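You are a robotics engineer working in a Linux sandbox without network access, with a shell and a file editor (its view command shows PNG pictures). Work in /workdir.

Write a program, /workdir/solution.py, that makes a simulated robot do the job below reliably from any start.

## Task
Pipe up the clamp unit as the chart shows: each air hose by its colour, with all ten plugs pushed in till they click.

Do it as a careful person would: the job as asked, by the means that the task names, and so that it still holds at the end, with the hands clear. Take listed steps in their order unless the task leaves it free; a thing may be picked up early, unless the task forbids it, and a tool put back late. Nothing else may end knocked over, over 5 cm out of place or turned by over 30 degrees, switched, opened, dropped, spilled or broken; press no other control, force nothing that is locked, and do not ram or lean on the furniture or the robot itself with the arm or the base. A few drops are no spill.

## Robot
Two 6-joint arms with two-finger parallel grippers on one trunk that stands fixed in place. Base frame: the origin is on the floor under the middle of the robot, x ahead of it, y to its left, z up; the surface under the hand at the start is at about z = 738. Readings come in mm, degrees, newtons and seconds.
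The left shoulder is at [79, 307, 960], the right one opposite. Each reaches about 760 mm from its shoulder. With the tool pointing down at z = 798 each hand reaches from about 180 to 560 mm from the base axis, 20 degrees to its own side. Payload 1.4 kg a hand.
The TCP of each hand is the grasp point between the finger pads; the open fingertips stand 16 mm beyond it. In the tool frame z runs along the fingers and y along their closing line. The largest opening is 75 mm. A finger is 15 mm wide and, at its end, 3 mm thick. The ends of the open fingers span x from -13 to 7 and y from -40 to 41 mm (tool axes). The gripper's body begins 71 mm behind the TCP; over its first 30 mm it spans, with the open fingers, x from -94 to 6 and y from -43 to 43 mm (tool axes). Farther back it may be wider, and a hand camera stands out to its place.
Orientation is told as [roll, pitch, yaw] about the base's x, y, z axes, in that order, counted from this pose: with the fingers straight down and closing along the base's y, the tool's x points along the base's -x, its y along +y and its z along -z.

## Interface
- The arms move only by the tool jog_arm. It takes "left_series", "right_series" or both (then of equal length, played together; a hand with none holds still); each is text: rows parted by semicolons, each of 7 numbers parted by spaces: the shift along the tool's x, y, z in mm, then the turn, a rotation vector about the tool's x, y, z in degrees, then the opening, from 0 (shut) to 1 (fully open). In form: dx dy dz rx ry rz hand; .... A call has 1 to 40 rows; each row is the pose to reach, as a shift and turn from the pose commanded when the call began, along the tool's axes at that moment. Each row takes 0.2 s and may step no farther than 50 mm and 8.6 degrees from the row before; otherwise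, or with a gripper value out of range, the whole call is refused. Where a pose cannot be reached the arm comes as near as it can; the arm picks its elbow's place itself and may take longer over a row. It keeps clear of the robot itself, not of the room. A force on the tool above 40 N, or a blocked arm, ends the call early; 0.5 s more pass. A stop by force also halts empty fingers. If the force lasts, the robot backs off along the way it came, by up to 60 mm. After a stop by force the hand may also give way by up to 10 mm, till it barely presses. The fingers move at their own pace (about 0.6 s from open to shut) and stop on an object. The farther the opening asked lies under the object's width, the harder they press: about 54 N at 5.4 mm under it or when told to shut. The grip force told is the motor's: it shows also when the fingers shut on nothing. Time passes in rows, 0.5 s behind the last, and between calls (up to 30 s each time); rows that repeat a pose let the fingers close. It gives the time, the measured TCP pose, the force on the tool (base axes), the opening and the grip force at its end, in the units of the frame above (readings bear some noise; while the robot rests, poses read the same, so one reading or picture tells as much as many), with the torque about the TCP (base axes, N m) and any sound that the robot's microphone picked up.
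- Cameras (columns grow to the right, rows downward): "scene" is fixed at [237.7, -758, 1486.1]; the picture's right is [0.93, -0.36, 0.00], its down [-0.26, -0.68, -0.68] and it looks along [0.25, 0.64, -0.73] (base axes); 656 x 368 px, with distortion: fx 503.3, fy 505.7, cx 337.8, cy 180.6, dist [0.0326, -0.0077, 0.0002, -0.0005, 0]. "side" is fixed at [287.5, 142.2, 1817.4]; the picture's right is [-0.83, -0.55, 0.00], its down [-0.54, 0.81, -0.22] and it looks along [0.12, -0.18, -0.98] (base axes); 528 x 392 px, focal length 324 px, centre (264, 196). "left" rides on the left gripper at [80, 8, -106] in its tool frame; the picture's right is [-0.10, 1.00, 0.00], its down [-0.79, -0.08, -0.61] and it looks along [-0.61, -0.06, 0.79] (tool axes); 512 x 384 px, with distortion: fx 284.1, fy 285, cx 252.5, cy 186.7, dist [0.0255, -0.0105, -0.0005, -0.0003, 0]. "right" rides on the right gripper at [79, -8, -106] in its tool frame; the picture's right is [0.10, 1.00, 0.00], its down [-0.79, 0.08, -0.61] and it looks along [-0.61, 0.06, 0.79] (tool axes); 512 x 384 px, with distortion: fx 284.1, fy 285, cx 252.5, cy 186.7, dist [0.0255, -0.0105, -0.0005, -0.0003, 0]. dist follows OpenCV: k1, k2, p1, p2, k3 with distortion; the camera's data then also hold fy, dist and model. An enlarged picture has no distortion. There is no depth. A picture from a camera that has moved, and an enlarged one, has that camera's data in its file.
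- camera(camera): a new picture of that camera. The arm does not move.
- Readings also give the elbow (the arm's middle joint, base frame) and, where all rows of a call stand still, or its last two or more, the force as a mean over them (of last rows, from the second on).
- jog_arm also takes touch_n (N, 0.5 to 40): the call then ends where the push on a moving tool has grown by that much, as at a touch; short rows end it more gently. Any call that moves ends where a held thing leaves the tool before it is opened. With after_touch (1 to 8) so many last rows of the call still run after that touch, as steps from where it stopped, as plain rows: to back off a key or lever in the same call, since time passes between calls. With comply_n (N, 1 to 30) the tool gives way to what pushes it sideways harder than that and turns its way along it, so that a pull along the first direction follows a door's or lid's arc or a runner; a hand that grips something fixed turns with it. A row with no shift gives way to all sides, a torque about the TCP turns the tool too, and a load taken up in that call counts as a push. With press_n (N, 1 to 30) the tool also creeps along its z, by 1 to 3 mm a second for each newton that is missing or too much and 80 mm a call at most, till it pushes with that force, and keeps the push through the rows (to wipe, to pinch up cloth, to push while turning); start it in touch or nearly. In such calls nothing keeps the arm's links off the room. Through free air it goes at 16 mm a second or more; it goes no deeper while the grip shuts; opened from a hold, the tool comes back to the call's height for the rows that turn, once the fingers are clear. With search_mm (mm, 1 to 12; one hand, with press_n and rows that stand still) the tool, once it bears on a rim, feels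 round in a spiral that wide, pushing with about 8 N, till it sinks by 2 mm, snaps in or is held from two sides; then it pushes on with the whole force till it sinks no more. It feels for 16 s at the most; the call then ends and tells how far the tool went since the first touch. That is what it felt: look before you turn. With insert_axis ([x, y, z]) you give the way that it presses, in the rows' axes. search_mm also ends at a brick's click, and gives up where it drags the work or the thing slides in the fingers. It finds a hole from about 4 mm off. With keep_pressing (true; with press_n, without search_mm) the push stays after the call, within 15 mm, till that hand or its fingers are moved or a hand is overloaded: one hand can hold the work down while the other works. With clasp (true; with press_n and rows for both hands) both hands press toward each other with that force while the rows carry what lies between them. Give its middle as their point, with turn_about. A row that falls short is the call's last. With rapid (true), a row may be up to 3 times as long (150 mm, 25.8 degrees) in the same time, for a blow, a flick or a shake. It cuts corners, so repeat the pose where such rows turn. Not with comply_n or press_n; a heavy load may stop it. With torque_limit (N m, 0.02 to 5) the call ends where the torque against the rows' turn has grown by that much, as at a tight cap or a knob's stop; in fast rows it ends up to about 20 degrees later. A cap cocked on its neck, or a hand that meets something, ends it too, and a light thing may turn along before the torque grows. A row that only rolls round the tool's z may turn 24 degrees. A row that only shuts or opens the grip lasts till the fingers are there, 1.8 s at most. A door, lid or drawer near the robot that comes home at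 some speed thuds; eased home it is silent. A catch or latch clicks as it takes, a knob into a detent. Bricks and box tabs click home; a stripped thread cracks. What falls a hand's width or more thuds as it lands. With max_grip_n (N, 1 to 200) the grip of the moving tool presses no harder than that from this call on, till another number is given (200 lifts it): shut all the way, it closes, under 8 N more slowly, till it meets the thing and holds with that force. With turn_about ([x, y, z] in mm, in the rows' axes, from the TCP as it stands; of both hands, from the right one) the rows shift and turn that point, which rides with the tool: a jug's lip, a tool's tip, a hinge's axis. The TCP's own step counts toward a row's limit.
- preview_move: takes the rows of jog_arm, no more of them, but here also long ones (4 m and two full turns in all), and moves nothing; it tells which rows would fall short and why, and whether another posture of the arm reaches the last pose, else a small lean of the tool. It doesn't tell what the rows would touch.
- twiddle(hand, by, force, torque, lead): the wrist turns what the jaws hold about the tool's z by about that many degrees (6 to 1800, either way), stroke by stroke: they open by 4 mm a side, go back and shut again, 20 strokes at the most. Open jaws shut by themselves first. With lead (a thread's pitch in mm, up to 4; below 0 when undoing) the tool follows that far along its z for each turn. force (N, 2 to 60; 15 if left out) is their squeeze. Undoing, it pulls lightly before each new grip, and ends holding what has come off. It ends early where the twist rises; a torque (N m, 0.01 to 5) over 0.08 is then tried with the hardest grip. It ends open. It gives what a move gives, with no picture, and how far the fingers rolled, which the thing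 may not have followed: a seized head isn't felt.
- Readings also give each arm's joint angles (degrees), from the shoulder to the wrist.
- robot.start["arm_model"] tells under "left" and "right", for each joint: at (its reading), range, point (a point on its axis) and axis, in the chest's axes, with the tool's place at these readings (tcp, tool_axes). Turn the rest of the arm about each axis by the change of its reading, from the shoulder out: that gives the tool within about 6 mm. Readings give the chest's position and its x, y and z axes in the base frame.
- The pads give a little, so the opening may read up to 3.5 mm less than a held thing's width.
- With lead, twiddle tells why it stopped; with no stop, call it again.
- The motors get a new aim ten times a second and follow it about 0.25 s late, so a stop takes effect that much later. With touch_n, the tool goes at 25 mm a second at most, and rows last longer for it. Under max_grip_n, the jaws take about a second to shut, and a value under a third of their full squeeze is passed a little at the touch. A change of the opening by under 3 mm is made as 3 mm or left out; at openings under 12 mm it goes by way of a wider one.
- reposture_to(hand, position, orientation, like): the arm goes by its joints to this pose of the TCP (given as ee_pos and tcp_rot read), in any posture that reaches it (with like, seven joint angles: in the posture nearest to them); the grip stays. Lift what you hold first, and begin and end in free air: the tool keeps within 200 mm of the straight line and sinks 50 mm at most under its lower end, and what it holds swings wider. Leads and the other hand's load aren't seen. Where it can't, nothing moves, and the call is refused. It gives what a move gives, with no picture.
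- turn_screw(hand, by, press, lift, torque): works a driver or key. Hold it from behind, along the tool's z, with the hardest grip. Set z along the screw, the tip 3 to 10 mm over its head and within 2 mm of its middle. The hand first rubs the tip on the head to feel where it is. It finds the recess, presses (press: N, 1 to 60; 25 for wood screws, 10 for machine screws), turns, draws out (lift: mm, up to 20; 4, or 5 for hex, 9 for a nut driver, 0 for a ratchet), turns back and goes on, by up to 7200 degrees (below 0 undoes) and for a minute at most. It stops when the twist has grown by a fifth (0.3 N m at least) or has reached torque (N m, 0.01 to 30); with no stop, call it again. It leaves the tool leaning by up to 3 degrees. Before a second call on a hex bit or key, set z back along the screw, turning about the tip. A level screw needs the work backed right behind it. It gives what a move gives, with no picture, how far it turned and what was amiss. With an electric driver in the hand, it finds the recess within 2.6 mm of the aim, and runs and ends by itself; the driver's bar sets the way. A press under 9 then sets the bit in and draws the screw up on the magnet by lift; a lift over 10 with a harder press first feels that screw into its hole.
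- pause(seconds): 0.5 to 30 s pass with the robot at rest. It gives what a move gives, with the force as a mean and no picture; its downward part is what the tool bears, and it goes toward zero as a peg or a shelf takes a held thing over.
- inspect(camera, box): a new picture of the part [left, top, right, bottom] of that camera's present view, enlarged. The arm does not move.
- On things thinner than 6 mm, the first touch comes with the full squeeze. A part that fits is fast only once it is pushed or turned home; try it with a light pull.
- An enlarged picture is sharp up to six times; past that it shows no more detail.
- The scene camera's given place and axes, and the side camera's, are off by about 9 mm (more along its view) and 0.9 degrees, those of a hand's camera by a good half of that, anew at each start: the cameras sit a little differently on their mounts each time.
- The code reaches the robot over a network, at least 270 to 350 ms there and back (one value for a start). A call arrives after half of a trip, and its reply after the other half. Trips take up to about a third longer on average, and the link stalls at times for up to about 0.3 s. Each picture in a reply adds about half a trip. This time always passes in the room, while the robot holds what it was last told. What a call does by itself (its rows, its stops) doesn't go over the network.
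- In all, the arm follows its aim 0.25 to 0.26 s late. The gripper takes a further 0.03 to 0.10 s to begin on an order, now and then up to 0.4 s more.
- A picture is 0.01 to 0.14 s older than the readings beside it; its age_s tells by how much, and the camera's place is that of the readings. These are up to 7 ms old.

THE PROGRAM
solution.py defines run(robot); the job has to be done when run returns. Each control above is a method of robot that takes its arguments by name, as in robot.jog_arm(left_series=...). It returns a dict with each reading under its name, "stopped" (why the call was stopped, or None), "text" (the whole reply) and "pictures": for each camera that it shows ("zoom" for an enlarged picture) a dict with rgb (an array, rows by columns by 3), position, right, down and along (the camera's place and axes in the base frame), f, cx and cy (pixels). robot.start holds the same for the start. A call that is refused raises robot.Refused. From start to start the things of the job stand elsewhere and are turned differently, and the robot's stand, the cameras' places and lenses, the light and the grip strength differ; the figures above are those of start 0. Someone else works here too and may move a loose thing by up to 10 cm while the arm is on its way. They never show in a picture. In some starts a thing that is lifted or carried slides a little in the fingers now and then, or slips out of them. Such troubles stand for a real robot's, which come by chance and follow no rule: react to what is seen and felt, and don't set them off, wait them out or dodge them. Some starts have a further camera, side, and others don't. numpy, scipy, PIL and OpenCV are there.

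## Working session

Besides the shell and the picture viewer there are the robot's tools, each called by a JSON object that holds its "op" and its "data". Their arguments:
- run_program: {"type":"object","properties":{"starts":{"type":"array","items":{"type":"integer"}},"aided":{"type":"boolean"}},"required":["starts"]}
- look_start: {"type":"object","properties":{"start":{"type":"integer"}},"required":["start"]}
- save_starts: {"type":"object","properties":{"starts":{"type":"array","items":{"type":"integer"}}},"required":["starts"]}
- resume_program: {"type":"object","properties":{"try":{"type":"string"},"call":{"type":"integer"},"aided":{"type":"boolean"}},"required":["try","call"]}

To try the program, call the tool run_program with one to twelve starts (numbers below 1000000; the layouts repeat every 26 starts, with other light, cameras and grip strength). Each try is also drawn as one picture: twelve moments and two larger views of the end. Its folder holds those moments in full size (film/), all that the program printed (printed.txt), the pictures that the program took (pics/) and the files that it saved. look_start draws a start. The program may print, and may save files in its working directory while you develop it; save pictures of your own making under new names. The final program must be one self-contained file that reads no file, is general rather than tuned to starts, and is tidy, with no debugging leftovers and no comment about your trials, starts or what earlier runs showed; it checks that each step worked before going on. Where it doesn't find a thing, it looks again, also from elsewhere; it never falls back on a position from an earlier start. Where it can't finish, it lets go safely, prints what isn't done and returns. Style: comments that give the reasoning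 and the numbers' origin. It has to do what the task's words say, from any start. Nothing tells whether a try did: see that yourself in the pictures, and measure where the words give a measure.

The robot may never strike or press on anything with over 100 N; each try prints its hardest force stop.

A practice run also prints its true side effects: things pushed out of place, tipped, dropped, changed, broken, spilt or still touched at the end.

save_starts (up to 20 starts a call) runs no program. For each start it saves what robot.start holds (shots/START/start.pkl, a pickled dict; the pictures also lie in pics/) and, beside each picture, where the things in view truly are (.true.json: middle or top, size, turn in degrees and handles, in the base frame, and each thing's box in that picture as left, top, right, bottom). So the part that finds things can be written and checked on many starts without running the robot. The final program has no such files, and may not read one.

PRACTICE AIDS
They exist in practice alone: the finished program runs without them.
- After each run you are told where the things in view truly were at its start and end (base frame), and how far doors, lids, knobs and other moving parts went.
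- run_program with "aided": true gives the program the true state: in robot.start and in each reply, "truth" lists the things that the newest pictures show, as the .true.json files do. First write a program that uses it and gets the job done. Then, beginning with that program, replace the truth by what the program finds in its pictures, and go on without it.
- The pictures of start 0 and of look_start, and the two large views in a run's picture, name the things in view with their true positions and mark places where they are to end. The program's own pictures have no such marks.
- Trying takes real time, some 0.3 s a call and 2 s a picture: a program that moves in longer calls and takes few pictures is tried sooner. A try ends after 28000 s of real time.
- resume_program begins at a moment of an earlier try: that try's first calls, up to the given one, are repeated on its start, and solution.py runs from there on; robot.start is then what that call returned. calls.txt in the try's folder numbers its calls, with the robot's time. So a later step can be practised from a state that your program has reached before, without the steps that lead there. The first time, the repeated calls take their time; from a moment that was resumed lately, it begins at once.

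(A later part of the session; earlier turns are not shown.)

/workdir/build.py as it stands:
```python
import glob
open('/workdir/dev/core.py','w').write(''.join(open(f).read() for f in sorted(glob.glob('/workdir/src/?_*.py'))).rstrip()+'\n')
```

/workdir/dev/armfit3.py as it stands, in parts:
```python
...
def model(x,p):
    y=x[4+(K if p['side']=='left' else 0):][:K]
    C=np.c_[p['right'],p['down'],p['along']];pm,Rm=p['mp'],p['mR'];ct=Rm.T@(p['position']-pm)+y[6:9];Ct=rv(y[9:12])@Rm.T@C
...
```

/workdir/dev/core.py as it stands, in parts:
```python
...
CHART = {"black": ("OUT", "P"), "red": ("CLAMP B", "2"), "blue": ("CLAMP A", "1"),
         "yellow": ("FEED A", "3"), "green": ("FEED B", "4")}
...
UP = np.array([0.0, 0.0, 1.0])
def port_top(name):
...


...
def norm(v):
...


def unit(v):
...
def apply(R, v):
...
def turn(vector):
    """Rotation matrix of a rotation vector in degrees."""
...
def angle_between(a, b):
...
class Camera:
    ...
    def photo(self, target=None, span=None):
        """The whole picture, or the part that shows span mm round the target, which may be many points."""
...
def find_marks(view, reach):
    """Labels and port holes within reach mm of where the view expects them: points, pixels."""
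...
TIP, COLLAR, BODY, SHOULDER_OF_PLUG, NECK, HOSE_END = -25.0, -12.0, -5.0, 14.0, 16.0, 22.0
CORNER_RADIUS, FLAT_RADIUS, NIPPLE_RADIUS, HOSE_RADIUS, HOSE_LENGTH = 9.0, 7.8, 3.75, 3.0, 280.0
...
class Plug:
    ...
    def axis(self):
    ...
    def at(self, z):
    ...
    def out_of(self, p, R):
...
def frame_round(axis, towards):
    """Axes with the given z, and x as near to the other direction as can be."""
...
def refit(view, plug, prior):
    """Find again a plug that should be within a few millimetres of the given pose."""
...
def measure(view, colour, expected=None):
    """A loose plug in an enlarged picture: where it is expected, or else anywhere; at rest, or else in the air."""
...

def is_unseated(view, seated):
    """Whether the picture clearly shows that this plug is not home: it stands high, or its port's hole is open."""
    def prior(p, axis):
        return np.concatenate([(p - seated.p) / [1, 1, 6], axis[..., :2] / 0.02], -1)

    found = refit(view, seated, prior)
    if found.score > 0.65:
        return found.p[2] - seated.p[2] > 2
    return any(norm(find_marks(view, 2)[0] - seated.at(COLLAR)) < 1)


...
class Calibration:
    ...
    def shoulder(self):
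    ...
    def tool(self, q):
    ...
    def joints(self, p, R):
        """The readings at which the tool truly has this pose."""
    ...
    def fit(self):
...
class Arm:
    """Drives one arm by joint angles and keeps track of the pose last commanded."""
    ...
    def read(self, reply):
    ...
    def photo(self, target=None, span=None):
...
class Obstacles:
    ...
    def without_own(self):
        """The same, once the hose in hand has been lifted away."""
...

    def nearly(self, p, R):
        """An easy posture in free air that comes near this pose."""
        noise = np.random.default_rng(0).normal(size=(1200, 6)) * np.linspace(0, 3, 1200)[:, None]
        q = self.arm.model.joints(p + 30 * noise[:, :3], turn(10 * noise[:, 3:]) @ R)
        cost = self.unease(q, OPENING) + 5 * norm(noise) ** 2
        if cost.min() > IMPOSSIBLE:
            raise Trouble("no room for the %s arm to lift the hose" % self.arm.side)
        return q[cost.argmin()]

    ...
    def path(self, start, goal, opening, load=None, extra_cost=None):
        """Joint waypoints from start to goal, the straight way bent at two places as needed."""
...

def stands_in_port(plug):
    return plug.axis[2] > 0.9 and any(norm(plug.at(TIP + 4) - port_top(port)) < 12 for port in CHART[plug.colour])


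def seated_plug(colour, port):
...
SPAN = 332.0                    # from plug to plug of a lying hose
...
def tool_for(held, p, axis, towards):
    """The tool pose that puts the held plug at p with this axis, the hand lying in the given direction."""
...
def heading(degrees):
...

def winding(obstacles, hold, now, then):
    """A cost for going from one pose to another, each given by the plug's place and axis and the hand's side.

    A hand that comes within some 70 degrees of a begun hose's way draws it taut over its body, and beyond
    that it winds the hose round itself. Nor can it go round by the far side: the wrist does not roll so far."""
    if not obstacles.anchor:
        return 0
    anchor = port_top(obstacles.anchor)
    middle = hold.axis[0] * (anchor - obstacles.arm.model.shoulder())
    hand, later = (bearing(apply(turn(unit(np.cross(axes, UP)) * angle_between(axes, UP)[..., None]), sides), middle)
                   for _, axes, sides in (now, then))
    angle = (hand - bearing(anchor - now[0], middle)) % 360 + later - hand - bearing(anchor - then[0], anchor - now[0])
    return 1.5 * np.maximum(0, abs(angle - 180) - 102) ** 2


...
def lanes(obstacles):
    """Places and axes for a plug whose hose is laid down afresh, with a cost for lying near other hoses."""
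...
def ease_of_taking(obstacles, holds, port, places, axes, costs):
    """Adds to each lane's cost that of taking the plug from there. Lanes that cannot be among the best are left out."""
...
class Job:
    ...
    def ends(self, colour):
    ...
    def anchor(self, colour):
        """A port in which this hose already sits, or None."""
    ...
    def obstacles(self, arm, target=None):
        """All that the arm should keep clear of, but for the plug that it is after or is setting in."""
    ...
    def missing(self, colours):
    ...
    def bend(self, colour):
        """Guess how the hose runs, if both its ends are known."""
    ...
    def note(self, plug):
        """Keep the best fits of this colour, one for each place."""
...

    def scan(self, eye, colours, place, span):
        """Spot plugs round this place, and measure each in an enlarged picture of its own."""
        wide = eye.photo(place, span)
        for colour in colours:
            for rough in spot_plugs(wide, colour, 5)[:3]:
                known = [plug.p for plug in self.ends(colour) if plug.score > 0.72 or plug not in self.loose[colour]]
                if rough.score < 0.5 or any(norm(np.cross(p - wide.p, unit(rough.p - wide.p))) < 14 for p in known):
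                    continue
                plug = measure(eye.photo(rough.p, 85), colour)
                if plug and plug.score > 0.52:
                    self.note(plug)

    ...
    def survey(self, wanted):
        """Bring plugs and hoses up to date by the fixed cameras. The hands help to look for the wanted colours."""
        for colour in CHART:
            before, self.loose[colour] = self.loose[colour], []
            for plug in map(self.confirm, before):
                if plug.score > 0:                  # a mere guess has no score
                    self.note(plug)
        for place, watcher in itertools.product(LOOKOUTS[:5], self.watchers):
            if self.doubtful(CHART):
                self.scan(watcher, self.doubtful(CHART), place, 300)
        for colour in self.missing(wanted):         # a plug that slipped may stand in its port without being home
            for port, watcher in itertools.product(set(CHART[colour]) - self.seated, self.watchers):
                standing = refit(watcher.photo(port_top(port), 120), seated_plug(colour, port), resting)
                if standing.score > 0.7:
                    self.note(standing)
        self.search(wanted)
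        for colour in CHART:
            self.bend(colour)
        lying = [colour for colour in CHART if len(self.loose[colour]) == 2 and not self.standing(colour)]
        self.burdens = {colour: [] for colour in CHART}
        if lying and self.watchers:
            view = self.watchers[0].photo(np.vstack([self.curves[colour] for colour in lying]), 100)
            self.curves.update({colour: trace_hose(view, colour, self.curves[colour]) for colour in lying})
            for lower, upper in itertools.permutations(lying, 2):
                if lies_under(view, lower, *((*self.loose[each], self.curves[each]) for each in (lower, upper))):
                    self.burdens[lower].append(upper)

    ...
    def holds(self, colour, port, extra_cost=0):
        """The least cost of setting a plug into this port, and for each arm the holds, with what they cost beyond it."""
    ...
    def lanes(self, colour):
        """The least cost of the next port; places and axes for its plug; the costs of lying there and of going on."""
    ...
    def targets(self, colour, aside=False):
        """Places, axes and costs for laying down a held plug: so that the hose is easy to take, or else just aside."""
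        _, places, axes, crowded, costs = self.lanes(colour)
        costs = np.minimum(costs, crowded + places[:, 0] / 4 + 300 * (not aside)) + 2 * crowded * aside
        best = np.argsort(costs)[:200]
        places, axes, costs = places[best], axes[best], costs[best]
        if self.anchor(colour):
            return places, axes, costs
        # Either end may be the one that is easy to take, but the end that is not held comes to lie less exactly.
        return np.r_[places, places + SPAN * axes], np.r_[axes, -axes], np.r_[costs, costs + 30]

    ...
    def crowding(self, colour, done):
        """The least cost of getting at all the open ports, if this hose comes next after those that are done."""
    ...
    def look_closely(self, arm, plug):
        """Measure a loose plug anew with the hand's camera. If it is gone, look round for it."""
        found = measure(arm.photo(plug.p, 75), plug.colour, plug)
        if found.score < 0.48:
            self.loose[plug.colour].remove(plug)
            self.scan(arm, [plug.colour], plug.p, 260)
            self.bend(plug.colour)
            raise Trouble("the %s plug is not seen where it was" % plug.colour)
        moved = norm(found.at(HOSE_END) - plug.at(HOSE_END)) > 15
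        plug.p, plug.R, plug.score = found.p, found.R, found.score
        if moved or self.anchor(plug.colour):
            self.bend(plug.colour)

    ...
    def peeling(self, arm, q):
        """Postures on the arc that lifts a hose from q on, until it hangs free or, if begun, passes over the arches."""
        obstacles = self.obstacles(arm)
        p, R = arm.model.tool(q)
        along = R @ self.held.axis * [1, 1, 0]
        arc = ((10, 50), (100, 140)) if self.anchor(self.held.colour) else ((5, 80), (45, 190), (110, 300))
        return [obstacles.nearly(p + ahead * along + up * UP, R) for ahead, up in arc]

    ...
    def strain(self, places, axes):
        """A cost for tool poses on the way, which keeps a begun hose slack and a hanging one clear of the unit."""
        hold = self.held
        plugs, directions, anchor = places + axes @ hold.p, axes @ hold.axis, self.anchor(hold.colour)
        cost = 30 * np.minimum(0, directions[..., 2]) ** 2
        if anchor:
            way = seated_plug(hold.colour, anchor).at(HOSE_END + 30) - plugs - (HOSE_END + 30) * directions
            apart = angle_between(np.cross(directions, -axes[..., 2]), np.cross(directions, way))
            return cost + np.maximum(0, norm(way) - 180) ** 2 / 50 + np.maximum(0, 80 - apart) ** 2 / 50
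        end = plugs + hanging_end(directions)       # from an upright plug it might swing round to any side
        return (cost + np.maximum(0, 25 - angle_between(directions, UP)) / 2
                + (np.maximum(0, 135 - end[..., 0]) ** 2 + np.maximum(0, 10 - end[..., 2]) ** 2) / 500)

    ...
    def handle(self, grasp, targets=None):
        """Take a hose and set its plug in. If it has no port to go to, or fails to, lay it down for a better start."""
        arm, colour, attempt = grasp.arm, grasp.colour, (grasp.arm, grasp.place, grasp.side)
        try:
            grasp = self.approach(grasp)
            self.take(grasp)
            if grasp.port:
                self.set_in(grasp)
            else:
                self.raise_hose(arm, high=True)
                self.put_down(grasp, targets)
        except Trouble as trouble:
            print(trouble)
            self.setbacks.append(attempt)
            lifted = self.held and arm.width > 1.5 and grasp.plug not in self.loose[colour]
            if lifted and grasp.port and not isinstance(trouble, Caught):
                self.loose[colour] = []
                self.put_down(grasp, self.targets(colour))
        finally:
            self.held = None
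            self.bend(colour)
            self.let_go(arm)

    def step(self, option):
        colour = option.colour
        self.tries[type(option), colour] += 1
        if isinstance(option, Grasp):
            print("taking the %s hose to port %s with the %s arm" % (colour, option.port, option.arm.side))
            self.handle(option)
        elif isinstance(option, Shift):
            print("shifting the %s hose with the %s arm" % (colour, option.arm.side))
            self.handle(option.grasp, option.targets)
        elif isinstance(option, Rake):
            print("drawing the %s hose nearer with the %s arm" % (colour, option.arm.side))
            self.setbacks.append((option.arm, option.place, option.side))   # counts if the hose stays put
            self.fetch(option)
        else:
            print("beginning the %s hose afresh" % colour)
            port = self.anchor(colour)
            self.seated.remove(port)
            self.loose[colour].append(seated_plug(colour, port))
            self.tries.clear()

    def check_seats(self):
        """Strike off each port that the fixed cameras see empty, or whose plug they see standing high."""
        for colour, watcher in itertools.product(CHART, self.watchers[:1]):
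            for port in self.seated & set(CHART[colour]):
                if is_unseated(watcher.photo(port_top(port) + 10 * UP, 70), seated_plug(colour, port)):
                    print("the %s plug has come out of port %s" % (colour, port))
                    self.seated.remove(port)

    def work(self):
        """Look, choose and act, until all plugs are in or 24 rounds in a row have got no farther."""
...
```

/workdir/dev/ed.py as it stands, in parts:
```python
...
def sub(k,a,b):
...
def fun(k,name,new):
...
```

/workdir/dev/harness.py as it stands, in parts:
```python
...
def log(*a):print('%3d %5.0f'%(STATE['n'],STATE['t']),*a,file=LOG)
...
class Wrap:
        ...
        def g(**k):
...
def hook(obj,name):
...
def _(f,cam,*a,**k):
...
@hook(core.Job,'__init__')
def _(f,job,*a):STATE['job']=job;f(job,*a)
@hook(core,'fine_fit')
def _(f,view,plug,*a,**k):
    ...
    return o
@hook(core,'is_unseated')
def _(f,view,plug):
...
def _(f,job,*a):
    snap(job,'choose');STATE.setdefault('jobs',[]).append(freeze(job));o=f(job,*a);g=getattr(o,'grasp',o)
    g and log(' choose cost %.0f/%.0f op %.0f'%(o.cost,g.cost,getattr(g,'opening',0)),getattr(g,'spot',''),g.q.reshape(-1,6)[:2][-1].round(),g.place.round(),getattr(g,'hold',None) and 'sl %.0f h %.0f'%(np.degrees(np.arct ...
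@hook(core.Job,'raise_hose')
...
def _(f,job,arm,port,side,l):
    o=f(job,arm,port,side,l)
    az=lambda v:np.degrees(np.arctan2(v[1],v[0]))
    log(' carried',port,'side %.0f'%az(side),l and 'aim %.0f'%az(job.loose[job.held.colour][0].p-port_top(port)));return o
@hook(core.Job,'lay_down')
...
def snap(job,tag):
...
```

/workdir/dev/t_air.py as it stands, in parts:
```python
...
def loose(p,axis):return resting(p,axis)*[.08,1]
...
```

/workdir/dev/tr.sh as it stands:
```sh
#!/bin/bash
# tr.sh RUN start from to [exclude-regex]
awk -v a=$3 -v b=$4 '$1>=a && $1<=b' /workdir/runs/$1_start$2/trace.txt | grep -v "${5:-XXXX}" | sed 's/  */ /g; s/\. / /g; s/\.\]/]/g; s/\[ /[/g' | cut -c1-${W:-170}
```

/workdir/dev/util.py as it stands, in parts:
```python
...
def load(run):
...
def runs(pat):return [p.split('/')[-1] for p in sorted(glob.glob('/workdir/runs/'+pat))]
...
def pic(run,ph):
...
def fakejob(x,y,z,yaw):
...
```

```bash
cd /workdir/dev; cat > e.py <<'EOF'
from ed import *
fun('d','is_unseated','''
def is_open(view, port):
    return any(norm(find_marks(view, 2)[0] - port_top(port)) < 1)


def stands_high(view, seated):
    """Whether the picture clearly shows that this plug is not home. One that is reads within 2 mm."""
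    def prior(p, axis):
        return np.concatenate([(p - seated.p) / [1, 1, 8], axis[..., :2] / 0.02], -1)

    fits = [refit(view, Plug(seated.colour, seated.at(rise), seated.R), prior) for rise in (0, 5, 10)]
    found = max(fits, key=lambda fit: fit.score)
    return found.score > 0.48 and found.p[2] - seated.p[2] > 3
''')
fun('f','stands_in_port','''
def port_of(plug):
    """The port in which this plug stands, home or not, or None."""
    return next((port for port in CHART[plug.colour]
                 if plug.axis[2] > 0.9 and norm(plug.at(TIP + 4) - port_top(port)) < 13), None)
''')
sub('f','''    def nearly(self, p, R):''','''    def nearly(self, p, R, extra_cost=None):''')
sub('f','''+ 5 * norm(noise) ** 2
''','''+ 5 * norm(noise) ** 2
        if extra_cost is not None:
            cost += extra_cost(places, axes)
''')
sub('f','''        q = self.arm.model.joints(p + 30 * noise[:, :3], turn(10 * noise[:, 3:]) @ R)
''','''        places, axes = p + 30 * noise[:, :3], turn(10 * noise[:, 3:]) @ R
        q = self.arm.model.joints(places, axes)
''')
s=open(path('h')).read().replace('stands_in_port','port_of');open(path('h'),'w').write(s)
sub('h','''        arc = ((10, 50), (100, 140)) if self.anchor(self.held.colour) else ((5, 80), (45, 190), (110, 300))
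        return [obstacles.nearly(p + ahead * along + up * UP, R) for ahead, up in arc]''','''        if self.anchor(self.held.colour):
            return [obstacles.nearly(p + on * along + up * UP, R, self.strain) for on, up in ((10, 50), (100, 140))]
        return [obstacles.nearly(p + on * along + up * UP, R) for on, up in ((5, 80), (45, 190), (110, 300))]''')
sub('h','''        if self.anchor(colour):
            yield 480''','''        if self.anchor(colour) and not self.standing(colour):
            yield 480''')
sub('h','''        for colour in self.missing(wanted):         # a plug that slipped may stand in its port without being home
            for port, watcher in itertools.product(set(CHART[colour]) - self.seated, self.watchers):
                standing = refit(watcher.photo(port_top(port), 120), seated_plug(colour, port), resting)
                if standing.score > 0.7:
                    self.note(standing)
''','')
sub('h','''    def scan(self, eye''','''    def measure(self, eye, plug, expected=True):
        """The plug as a new picture shows it. It has no score where the fit has merely hit on the hose's other plug."""
        view = eye.photo(plug.p, 80)
        found = measure(view, plug.colour, plug if expected else None) or Plug(plug.colour, plug.p, plug.R)
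        for other in self.ends(plug.colour):
            if port_of(other) not in (None, port_of(plug)) and off_line(view, found, other) < 16:
                found.score *= found.score > 0.75 and norm(found.p - other.p) > 60
        return found

    def scan(self, eye''')
sub('h','''                known = [plug.p for plug in self.ends(colour) if plug.score > 0.72 or plug not in self.loose[colour]]
                if rough.score < 0.5 or any(norm(np.cross(p - wide.p, unit(rough.p - wide.p))) < 14 for p in known):
                    continue
                plug = measure(eye.photo(rough.p, 85), colour)
                if plug and plug.score > 0.52:
''','''                known = [plug for plug in self.ends(colour) if plug.score > 0.72 or port_of(plug)]
                if rough.score < 0.5 or any(off_line(wide, rough, plug) < 14 for plug in known):
                    continue
                plug = self.measure(eye, rough, expected=False)
                if plug.score > 0.52:
''')
sub('d','''def is_open(view''','''def off_line(view, plug, other):
    """How far the other plug lies from the line of sight to this one."""
    return norm(np.cross(other.p - view.p, unit(plug.p - view.p)))


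def is_open(view''')
fun('h','confirm','''
    def seen_open(self, port):
        return any(is_open(watcher.photo(port_top(port), 70), port) for watcher in self.watchers[:1])

    def confirm(self, plug):
        """The plug as the fixed cameras now see it. If they do not, it may just be hidden: then it is kept in doubt."""
        if port_of(plug):
            return Plug(plug.colour, plug.p, plug.R, 1.0 - self.seen_open(port_of(plug)))
        for watcher in self.watchers:
            found = self.measure(watcher, plug)
            if found.score > 0.55:
                return plug if off_line(watcher, plug, found) < 5 and found.score < min(0.75, plug.score) else found
        return Plug(plug.colour, plug.p, plug.R, min(plug.score, 0.5))
''')
sub('h','''        found = measure(arm.photo(plug.p, 75), plug.colour, plug)
        if found.score < 0.48:
            self.loose[plug.colour].remove(plug)
            self.scan(arm, [plug.colour], plug.p, 260)
            self.bend(plug.colour)
''','''        found = self.measure(arm, plug)
        if found.score < 0.48:
            if not port_of(plug):
                self.loose[plug.colour].remove(plug)
                self.scan(arm, [plug.colour], plug.p, 260)
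                self.bend(plug.colour)
''')
sub('h','''        finally:
            self.held = None
''','''        finally:
            if self.held and port_of(self.held.out_of(*arm.pose())):
                self.note(self.held.out_of(*arm.pose()))
            self.held = None
''')
sub('h','''            port = self.anchor(colour)
            self.seated.remove(port)
            self.loose[colour].append(seated_plug(colour, port))
            self.tries.clear()
''','''            self.strike_off(colour, self.anchor(colour))
''')
fun('h','check_seats','''
    def strike_off(self, colour, port):
        """From now on this plug counts as a loose one that stands in its port."""
        self.seated.remove(port)
        self.loose[colour].append(seated_plug(colour, port))
        self.tries.clear()

    def check_seats(self):
        """Strike off each port that the fixed camera sees empty, or whose plug it sees standing high."""
        for colour, watcher in itertools.product(CHART, self.watchers[:1]):
            for port in self.seated & set(CHART[colour]):
                view = watcher.photo(port_top(port) + 10 * UP, 70)
                if is_open(view, port) or stands_high(view, seated_plug(colour, port)):
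                    print("the %s plug has come out of port %s" % (colour, port))
                    self.strike_off(colour, port)
''')
s=open('harness.py').read()
s=s.replace("@hook(core,'is_unseated')","@hook(core,'stands_high')")
s=s.replace("l and 'aim %.0f'%az(job.loose[job.held.colour][0].p-port_top(port))","l is not None and 'aim %.0f'%az(l)")
s=s.replace("    g and log(' choose","    hasattr(g,'q') and log(' choose")
s=s.replace("def _(f,job,*a):\n    f(job,*a);snap(job,'raised')","def _(f,job,*a,**k):\n    f(job,*a,**k);snap(job,'raised')")
open('harness.py','w').write(s)
EOF
python3 e.py; cd ..; python3 build.py; cd dev; cat > t_seat.py <<'EOF'
from util import *
o=[];hi=[]
for run in runs(sys.argv[1]):
    PH,K=load(run)
    for p in PH:
        if p['tag'].startswith('check_seats') and p['fits']:
            c=p['fits'][0][6];port=min(CHART[c],key=lambda x:norm(port_top(x)-p['fits'][0][3]));v=pic(run,p);s=seated_plug(c,port)
            a,b=is_open(v,port),stands_high(v,s)
            if a or b:print(run,port,a,b)
            hi.append(stands_high(v,Plug(c,s.at(-8),s.R)))
print(len(hi),np.mean(hi))
EOF
python3 t_seat.py '035_*'
cat > sim.py <<'EOF'
# planning-level dry run: sim.py start[,start..] [seed]
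from util import *
import core,collections
B=pickle.load(open('boards.pkl','rb'));az=lambda v:np.degrees(np.arctan2(v[...,1],v[...,0]))
class A(Fake):
    def pose(s):return s.model.tool(s.q)
    def resync(s):pass
    def move(s,w,pace=1):
        j=s.job
        if j.held and j.anchor(j.held.colour):
            q=np.vstack([np.linspace(a,b,25) for a,b in zip([s.q,*w],w)]);p,R=s.model.tool(q);P=p+R@j.held.p;X=R@j.held.axis;an=seated_plug(j.held.colour,j.anchor(j.held.colour))
            H=az(apply(turn(unit(np.cross(X,UP))*angle_between(X,UP)[:,None]),-R[:,:,2]));j.phi+=list(H-az(an.p-P));j.d+=list(norm(an.at(HOSE_END+30)-P-(HOSE_END+30)*X))
        s.q=np.array(w[-1]);s.width=17 if j.held else s.opening;return True
    def grip(s,o,*a,**k):s.opening=s.width=o
    sweeps=Arm.sweeps
class J(Job):
    def prepare(s):pass
    def check_seats(s):pass
    def look_closely(s,*a):pass
    def check_hold(s,*a):pass
    def push(s,*a):pass
    def survey(s,w):
        for c in CHART:
            for p in s.loose[c]:p.score=1
            if len(s.loose[c])==1 and not s.anchor(c) and not s.standing(c):
                p=s.loose[c][0];s.loose[c]=lying(c,p.p,p.p+SPAN*unit(p.axis*[1,1,0]))
            elif s.anchor(c) and s.loose[c] and not hasattr(s.loose[c][0],'ok'):
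                f=port_top(s.anchor(c))*[1,1,0];w=heading(az(s.loose[c][0].p-f)+s.rng.normal()*s.spread);t=np.radians(45+s.rng.normal()*5)
                s.loose[c]=[Plug(c,f+(180+np.degrees(t))*w+21*UP,frame_round(np.cos(t)*UP-np.sin(t)*w,UP),1)];s.loose[c][0].ok=1;s.out.append('@%.0f'%az(w))
            s.bend(c)
        s.burdens={c:[] for c in CHART}
    def take(s,g):g.arm.q=g.q;s.held=g.hold;g.arm.width=17;g.arm.opening=0
    def enter(s,arm,port,side):arm.move([arm.model.joints(*tool_for(s.held,seated_plug(s.held.colour,port).p,UP,side))]);s.out.append('s%.0f'%az(side))
    def fetch(s,r):
        Job.fetch(s,r);p=r.arm.model.tool(r.q)[0];d=(p[-2]-p[1])*[.8,.8,0];s.loose[r.colour]=lying(r.colour,*[x.p+d for x in s.loose[r.colour]])
    def step(s,o):
        s.phi=[];s.d=[];s.spread=15 if isinstance(o,Grasp) else 4
        s.out.append('| %s%s:%s %.0f'%(o.colour[:3],'>'+o.port[0]+o.port[1:][-1:] if isinstance(o,Grasp) else ' '+type(o).__name__,o.arm.side[0] if hasattr(o,'arm') else '',o.cost))
        try:Job.step(s,o)
        finally:
            if s.phi:
                ph=np.unwrap(s.phi,period=360);ph-=ph[0]//360*360
                if abs(ph-180).max()>110 or max(s.d)>212:s.out.append('!phi%.0f/d%.0f'%(abs(ph-180).max(),max(s.d)))
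def lying(c,a,b):
    a,b=np.r_[a[:2],FLAT_RADIUS],np.r_[b[:2],FLAT_RADIUS];u=unit(b-a);m=(a+b)/2
    return [Plug(c,m-k*u*SPAN/2,frame_round(k*u,UP),1) for k in(1,-1)]
def make(k,seed=0):
    b,H=B[k];f=fakejob(*b);j=J.__new__(J);j.__dict__.update(f.__dict__);j.arms=j.workers=[A(a.side,a.model) for a in f.arms]
    for a in j.arms:a.job=j
    j.rng=np.random.default_rng(k+1000*seed);j.fixed=[];j.sounds=set();j.held=None;j.tries=collections.Counter();j.out=[];j.phi=[];j.d=[]
    j.loose={c:lying(c,*[np.minimum(p,[315,999,999]) for p in H[c]]) for c in CHART};return j
if __name__=='__main__':
  for k in map(int,sys.argv[1].split(',')):
    j=make(k,int(sys.argv[2]) if sys.argv[2:] else 0);t=time.time()
    core.print=lambda m:None if str(m).split()[0] in('taking','shifting','drawing','beginning') else j.out.append('<%s>'%str(m)[:26])
    cr=' '.join('%.0f'%j.crowding(c,frozenset()) for c in CHART);t1=time.time()
    j.work();print(k,'n=%d'%len(j.seated),'[%s] %.0f+%.0fs'%(cr,t1-t,time.time()-t1),' '.join(j.out)[:900],flush=True)
EOF
export OMP_NUM_THREADS=1 OPENBLAS_NUM_THREADS=1; python3 sim.py 111,8 > ../v/s1.txt 2>&1 & python3 sim.py 102,0 > ../v/s2.txt 2>&1; wait; cat ../v/s1.txt ../v/s2.txt
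```

```text
035_start102 FEED B True False
90 0.6888888888888889
111 n=1 [886 900 860 867 1019] 18+52s | blu>1:r 16 s172 @45 | blu Shift:r 445 @-45 | blu Restart: 0 | blu>1:r 10 s172 @52 | blu Restart: 0 | blu>1:r 10 s172 @57 | blu Restart: 0 | blu>1:r 10 s172 @38 | blu Shift:r 369 @-42 | blu Restart: 0 | blu>1:r 10 s172 @36 | blu Shift:r 366 @-47 | blu Restart: 0 | blu>1:r 10 s172 @37 | blu Shift:r 364 @-54 | blu Restart: 0 | blu>1:r 10 s172 @30 | blu Shift:r 363 @-51 | blu Restart: 0 | blu>1:r 10 s172 @35 | blu Shift:r 365 @-45 | blu Restart: 0 | blu>1:r 10 s172 @67 | blu Restart: 0 | blu>1:r 10 s172
8 n=10 [1082 785 757 737 898] 18+76s | yel>3:l 68 s68 @-76 | yel Shift:r 29 @-40 | yel>FA:r 11 s-104 | blu>1:l 43 s88 @-65 | blu Shift:r 24 @-39 | blu>CA:l 12 s64 | red>2:r 48 s-56 @64 | red Shift:l 128 @53 | red>CB:l 39 s52 | gre Shift:r 108 | gre>4:l 66 <no free way for the left a> <no free way for the left a> <no free way for the left a> <the green plug does not go> | gre>4:l 81 <no free way for the left a> s72 @-27 | gre>FB:r 14 s-124 | bla Shift:r 19 | bla>P:l 19 s100 @-25 | bla>OT:r 44 s-72
102 n=10 [343 323 293 304 756] 15+65s | yel>3:r 5 s152 @-16 | yel>FA:r 13 s-100 | gre>4:r 2 s148 @4 | gre>FB:r 18 s-124 | red>2:r 4 s160 @-34 | red>CB:r 12 s-52 | blu>1:r 39 s164 @-11 | blu>CA:r 41 s-40 | bla Rake:r 14 | bla Shift:r 114 | bla>P:r 4 s160 @-29 | bla>OT:r 40 s-68
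0 n=10 [197 201 339 175 333] 20+44s | bla>P:r 5 s152 @32 | bla>OT:l 7 s80 | red>2:r 12 s152 @40 | red>CB:l 7 s72 | blu>1:r 43 s172 @42 | blu>CA:l 4 s76 | yel>3:r 52 s-120 @15 | yel>FA:r 13 s-116 | gre Shift:r 74 | gre>4:r 4 s-124 @-16 | gre>FB:r 11 s-132
```

```bash
cd /workdir/dev; cat > t_blue.py <<'EOF'
from sim import *
def mins(c):
    I=[i for i in range(90) if c[i]<900 and c[i]<=c[i-1] and c[i]<=c[(i+1)%90]];ok=az(SIDES[c<c.min()+100])%360 if I else [0]
    return ' '.join('%.0f:%.0f'%(az(SIDES[i]),c[i]) for i in sorted(I,key=lambda i:c[i])[:3])+' (%.0f..%.0f)'%(min(ok),max(ok))
for k in map(int,sys.argv[2].split(',')):
    j=make(k);j.loose={c:[] for c in CHART};c=sys.argv[1];print(k,[a.model.shoulder()[:2].round() for a in j.arms])
    for port in CHART[c][::-1]:
        least,H=j.holds(c,port);print('  ',port,' | '.join(a.side[0]+' '+mins(np.min([x[1] for x in H[a]],0)+least) for a in j.arms))
        if port==CHART[c][1]:j.seated.add(port)
    for a in j.arms:
        ob=j.obstacles(a,seated_plug(c,port)).without_own();P,X,cr=lanes(ob);print('    ',a.side[0],np.minimum(ease_of_taking(ob,H[a],port,P,X,cr),999)[::2].astype(int),end='');ob.anchor=None;print(np.minimum(ease_of_taking(ob,H[a],port,P,X,cr),999)[::2].astype(int))
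EOF
python3 t_blue.py blue 111,308,105,311; python3 t_blue.py green 119,302
```

```text
111 [array([-619.,  175.]), array([-229., -281.])]
   1 l 120:74 -132:74 (116..228) | r 156:35 160:35 164:35 (148..328)
   CLAMP A l 152:48 -156:76 -148:83 (152..216) | r -84:14 -76:14 -160:16 (176..304)
     l [999 999 999 999 999 999 999 999 999 999 999][999 999 999 999 999 999 999 999 999 999 999]
     r [682 682 682 682 682 683 683 683 683 685 701][13 13 13 13 13 13 13 13 14 16 31]
308 [array([-665.,  -36.]), array([-155., -353.])]
   1 l -132:127 160:127 148:128 (148..232) | r 168:46 172:46 176:46 (164..340)
   CLAMP A l  (0..0) | r -156:17 -76:23 -56:61 (192..304)
     l [999 999 999 999 999 999 999 999 999 999 999][999 999 999 999 999 999 999 999 999 999 999]
     r [471 471 471 471 471 471 471 471 471 474 482][21 21 21 21 21 21 21 21 21 23 32]
105 [array([-605.,  232.]), array([-219., -227.])]
   1 l -140:67 112:67 (108..224) | r 156:19 160:19 164:19 (148..324)
   CLAMP A l 144:33 -160:42 -148:45 (140..216) | r -84:8 164:9 -152:12 (164..312)
     l [999 999 999 999 999 999 999 999 999 999 999][999 999 999 999 999 999 999 999 999 999 999]
     r [125 125 125 125 125 126 126 126 173 732 999][  0   0   0   0   1   1   1   1  48 607 999]
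311 [array([-644.,  272.]), array([-258., -188.])]
   1 l 124:98 -160:99 136:101 (120..208) | r 148:16 152:16 156:16 (140..316)
   CLAMP A l 156:77 (156..196) | r 156:5 -84:6 -152:13 (156..308)
     l [999 999 999 999 999 999 999 999 999 999 999][999 999 999 999 999 999 999 999 999 999 999]
     r [267 267 267 268 268 268 268 305 873 886 999][  0   0   0   0   0   0   0  37 605 618 999]
119 [array([-182.,  287.]), array([-678.,  -50.])]
   4 l 36:30 40:30 44:30 (24..204) | r 140:123 -148:123 148:125 (136..216)
   FEED B l 152:13 160:13 84:14 (48..184) | r  (0..0)
     l [286 286 282 282 282 282 282 282 282 282 282][17 17 14 14 14 14 14 14 14 14 14]
     r [999 999 999 999 999 999 999 999 999 999 999][999 999 999 999 999 999 999 999 999 999 999]
302 [array([-169.,  222.]), array([-681.,  -91.])]
   4 l 40:10 44:10 72:10 (32..204) | r -144:122 144:123 -152:124 (140..220)
   FEED B l 84:8 152:8 -164:9 (40..200) | r  (0..0)
     l [608 607  14   3   3   2   2   2   2   2   2][607 606  13   2   2   1   1   1   1   1   1]
     r [999 999 999 999 999 999 999 999 999 999 999][999 999 999 999 999 999 999 999 999 999 999]
```

```bash
cd /workdir/dev; W=130 ./tr.sh 032 119 500 560 "creep\|press\| port \[\|look" | head -32; python3 films.py 032 520 119:505-545
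```

```text
500 882 survey green ['p[168.4 -252.7 19.2] tilt 49 az -57 s0.85']
501 882 choose cost 83/83 op 32 [-3.1 -1.2 11.6] [-10 71 65 1 32 -97] [168 -253 19] {}
501 882 ## taking the green hose to port FEED B with the left arm
503 893 move go<approach<handle 3 l [-13 62 75 2 31 -101] [177 -208 47] err [1.4 1.3 0.2]
505 896 move approach<handle<step 1 l [-11 67 68 2 31 -99] [178 -231 42] err [3.8 -0.9 8.6]
513 906 hold #283 [-0.5 0 -1.8] slant 53.7 y -0.1 s0.76 w17.0
514 910 move lift<raise_hose<set_in 1 l [-10 65 65 8 33 -96] [173 -242 61] err [-1.5 2.9 -12.5]
516 910 hold #285 [-0.5 0.1 -1.8] slant 53.8 y -0.2 s0.73 w17.0
517 918 move go<carry<set_in 3 l [-3 68 42 60 42 -70] [73 -198 67] err [-8.7 28.1 -42.3]
518 925 move go<lay_down<handle 3 l [-10 63 66 8 32 -98] [175 -240 77] err [1.6 0.6 0.6]
519 928 move lay_down<handle<step 1 l [-10 70 66 2 32 -98] [175 -240 28] err [0.9 0 1 ]
521 932 move let_go<handle<step 1 l [-14 64 71 8 30 -103] [188 -206 52] err [-0.5 1.3 -3.9]
521 932 ## the green hose holds the hand back
522 937 move go<park<survey 1 l [23 -51 121 80 89 -2] [-156 186 287] err [1.8 0.7 5.3]
527 937 survey green ['p[131.1 -207.5 25 ] tilt 19 az -81 s0.83']
528 937 choose cost 93/93 op 38 [-3 0 11.5] [-11 65 68 23 28 -97] [131 -208 25] {}
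528 937 ## taking the green hose to port FEED B with the left arm
530 948 move go<approach<handle 3 l [-14 59 73 29 28 -102] [143 -169 55] err [-0.1 2.3 -4.1]
532 952 move approach<handle<step 1 l [-12 62 69 26 28 -99] [142 -189 44] err [2.9 -0.6 2.8]
544 968 hold #299 [-5.6 0.1 -1.2] slant 60.6 y -0.5 s0.69 w14.6
545 972 move lift<raise_hose<set_in 1 l [-11 59 69 26 27 -96] [134 -200 73] err [-1.4 0.2 -7.4]
547 972 hold #301 [-5.7 0.2 -1.2] slant 60.4 y -0.5 s0.67 w14.6
548 979 move go<carry<set_in 3 l [-5 72 27 64 30 -73] [86 -227 118] err [-0.6 -4.7 11 ]
550 979 hold #303 [-5.6 0.1 -1.2] slant 60.6 y -0.5 s0.67 w14.6
551 984 move enter<set_in<handle 1 l [-5 72 35 57 30 -73] [88 -225 85] err [1.7 -2.4 5.9]
552 984 hold #304 [-5.6 0.1 -1.2] slant 61.0 y -0.6 s0.63 w14.4
555 989 hold #305 [-5.7 0.1 -1.2] slant 60.5 y -0.6 s0.70 w14.4
557 994 !call 557 jog_arm {'heard': 'snap'}
```

View /workdir/v/a.png

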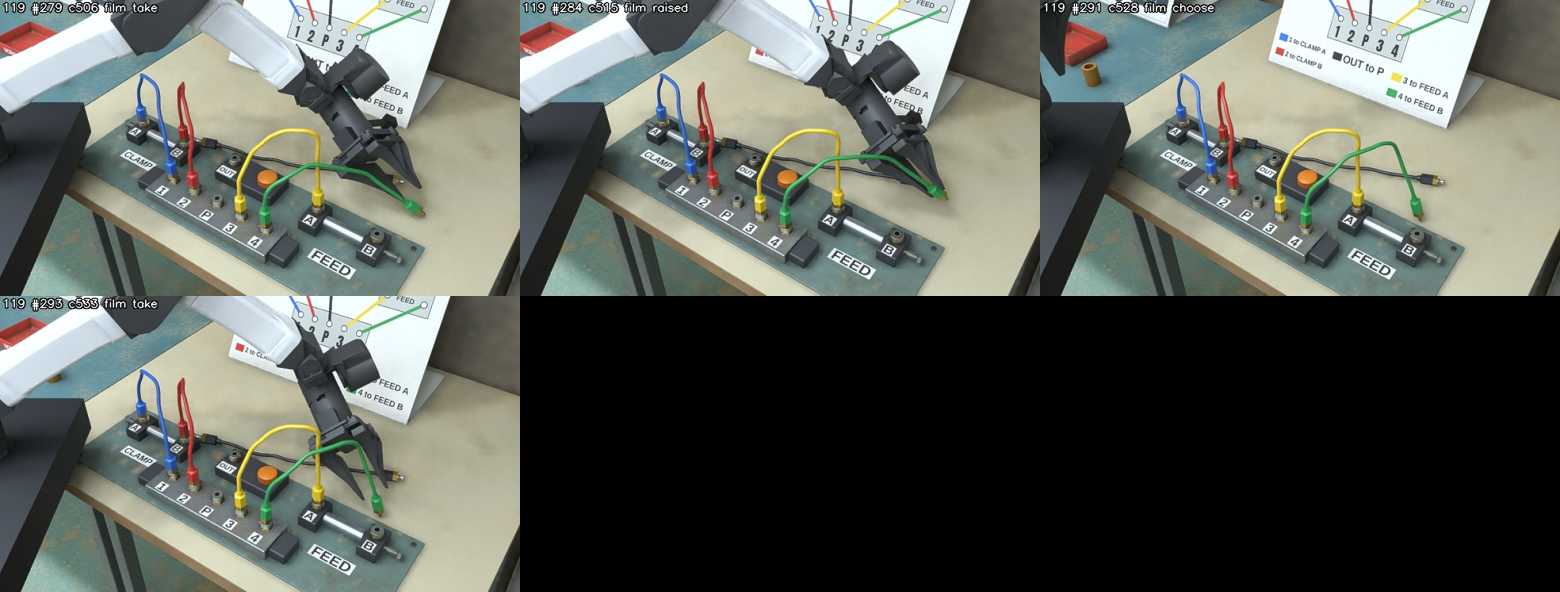

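```bash
cd /workdir/dev; cat > e.py <<'EOF'
from ed import *
sub('g','''def winding(obstacles, hold, now, then):''','''def berth(hold):
    """How far round the plug the hand has to keep from the way that a begun hose takes to its other port.

    Nearer, the hose bends into the slot between the fingers and is drawn taut over the hand's body.
    Their back edges have a slant of 47 degrees; each degree more lets the hose clear them by three more."""
    return np.interp(angle_between(hold.axis, -UP), (50, 62), (88, 52))


def winding(obstacles, hold, now, then):''')
sub('g','''    A hand that comes within some 70 degrees of a begun hose's way draws it taut over its body, and beyond
    that it winds the hose round itself. Nor can it go round by the far side: the wrist does not roll so far."""''','''    A hand that crosses the way of a begun hose winds it round itself. Nor can it go round by the side
    that faces away from the shoulder: the wrist does not roll so far."""''')
sub('g','return 1.5 * np.maximum(0, abs(angle - 180) - 102) ** 2','''short = berth(hold) - np.minimum(angle, 360 - angle)
    return 1.5 * np.maximum(0, short) ** 2 + np.maximum(0, short + 25) ** 2 / 25''')
sub('h','np.maximum(0, 80 - apart) ** 2 / 50','np.maximum(0, berth(hold) + 15 - apart) ** 2 / 50')
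EOF
python3 e.py; cd ..; python3 build.py; cd dev; cat > s2.sh <<'EOF'
#!/bin/bash
export OMP_NUM_THREADS=1 OPENBLAS_NUM_THREADS=1; python3 sim.py $1 $3 > ../v/s1.txt 2>&1 & python3 sim.py $2 $3 > ../v/s2.txt 2>&1; wait; cat ../v/s1.txt ../v/s2.txt
EOF
chmod +x s2.sh; ./s2.sh 111,308,105,311,310 119,302,112,114,10
```

```text
111 n=10 [366 380 340 346 499] 16+43s | blu>1:r 16 s172 @45 | blu>CA:r 113 s-56 !phi118/d186 | bla>P:r 4 s156 @22 | bla>OT:r 11 s-60 | red Shift:r 14 | red>2:r 4 s172 @17 | red>CB:r 13 s-48 | yel>3:r 9 s168 @-43 | yel>FA:r 3 s-100 | gre>4:r 4 s160 @-62 | gre>FB:r 17 s-108
308 n=10 [268 302 262 268 291] 13+39s | bla>P:r 4 s168 @43 | bla>OT:r 11 s-48 | yel>3:r 42 s172 @-72 | yel Shift:r 17 @-50 | yel>FA:r 3 s-76 | gre>4:r 4 s176 @-52 | gre>FB:r 3 s-80 | blu>1:r 48 s172 @20 | blu>CA:r 61 s-56 !phi118/d196 | red>2:r 4 s172 @53 | red>CB:r 12 s-40
105 n=10 [259 262 230 232 477] 14+31s | yel>3:r 21 s152 @-51 | yel>FA:r 4 s-108 | gre>4:r 8 s152 @-20 | gre>FB:r 10 s-112 | blu>1:r 30 s160 @6 | blu>CA:r 34 s-48 !phi110/d196 | red>2:r 4 s172 @1 | red>CB:r 10 s-48 | bla>P:r 4 s164 @29 | bla>OT:r 14 s-56
311 n=10 [332 338 309 318 466] 13+34s | blu>1:r 25 s152 @-14 | blu>CA:r 52 s-52 !phi114/d195 | red>2:r 5 s168 @-19 | red>CB:r 7 s-56 | yel>3:r 16 s140 @-53 | yel>FA:r 10 s-104 | bla>P:r 4 s160 @20 | bla>OT:r 15 s-68 | gre>4:r 8 s148 @-41 | gre>FB:r 7 s-124
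310 n=10 [397 348 320 340 634] 13+55s | yel>3:r 5 s148 @-21 | yel>FA:r 11 s-108 | gre>4:r 2 s144 @-33 | gre>FB:r 12 s-124 | blu>1:r 78 s160 @-25 | blu>CA:r 26 s-44 | red>2:r 5 s164 @-13 | red>CB:r 33 s-52 | bla Rake:r 15 | bla Rake:r 32 | bla Shift:r 19 | bla>P:r 4 s156 @-13 | bla>OT:r 14 s-68
119 n=10 [210 192 342 232 192] 14+49s | red>2:l 6 s-176 @13 | red>CB:l 7 s76 | blu>1:l 2 s-168 @38 | blu>CA:l 7 s96 | gre>4:l 26 s156 @-48 | gre>FB:l 40 s48 !phi110/d194 | yel>3:l 4 s168 @-8 | yel>FA:l 7 s40 | bla Shift:l 13 | bla>P:l 4 s180 @31 | bla>OT:l 5 s56
302 n=10 [163 176 552 196 163] 12+39s | bla>P:l 4 s-172 @25 | bla>OT:l 7 s68 | red>2:l 2 s-168 @14 | red>CB:l 12 s84 | blu>1:l 2 s-160 @43 | blu>CA:l 7 s116 | gre>4:l 32 s168 @11 | gre>FB:l 9 s40 | yel>3:l 4 s180 @36 | yel>FA:l 4 s48
112 n=10 [2421 1980 1846 1880 1783] 14+43s | gre Shift:r 59 | gre>4:l 5 s68 @-70 | gre>FB:r 147 s-128 | yel>3:l 67 s68 @-59 | yel Shift:r 42 @-9 | yel>FA:l 69 s72 !phi122/d200 | bla Shift:r 16 | bla>P:l 13 s84 @-50 | bla Shift:r 19 @-1 | bla>OT:l 8 s52 | red Shift:r 20 | red>2:l 15 s88 @-30 | red>CB:l 11 s56 | blu>1:l 5 s96 @-21 | blu>CA:l 10 s68
114 n=10 [472 411 478 420 585] 16+46s | red>2:r 34 s-72 @37 | red>CB:l 4 s68 | bla>P:r 10 s-76 @27 | bla>OT:l 5 s64 | yel>3:r 13 s-84 @38 | yel>FA:r 26 s-100 | gre>4:r 2 s-88 @14 | gre>FB:r 59 s-116 | blu Shift:r 12 | blu>1:l 4 s108 @-14 | blu>CA:l 11 s84
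10 n=10 [501 437 488 455 761] 17+41s | red>2:r 33 s-72 @33 | red>CB:l 6 s64 | bla>P:r 10 s-76 @28 | bla>OT:l 4 s64 | yel>3:r 4 s-84 @16 | yel>FA:r 23 s-100 | gre>4:r 2 s-92 @28 | gre>FB:r 85 s-112 | blu Shift:r 11 | blu>1:l 4 s108 @-3 | blu>CA:l 8 s80
```

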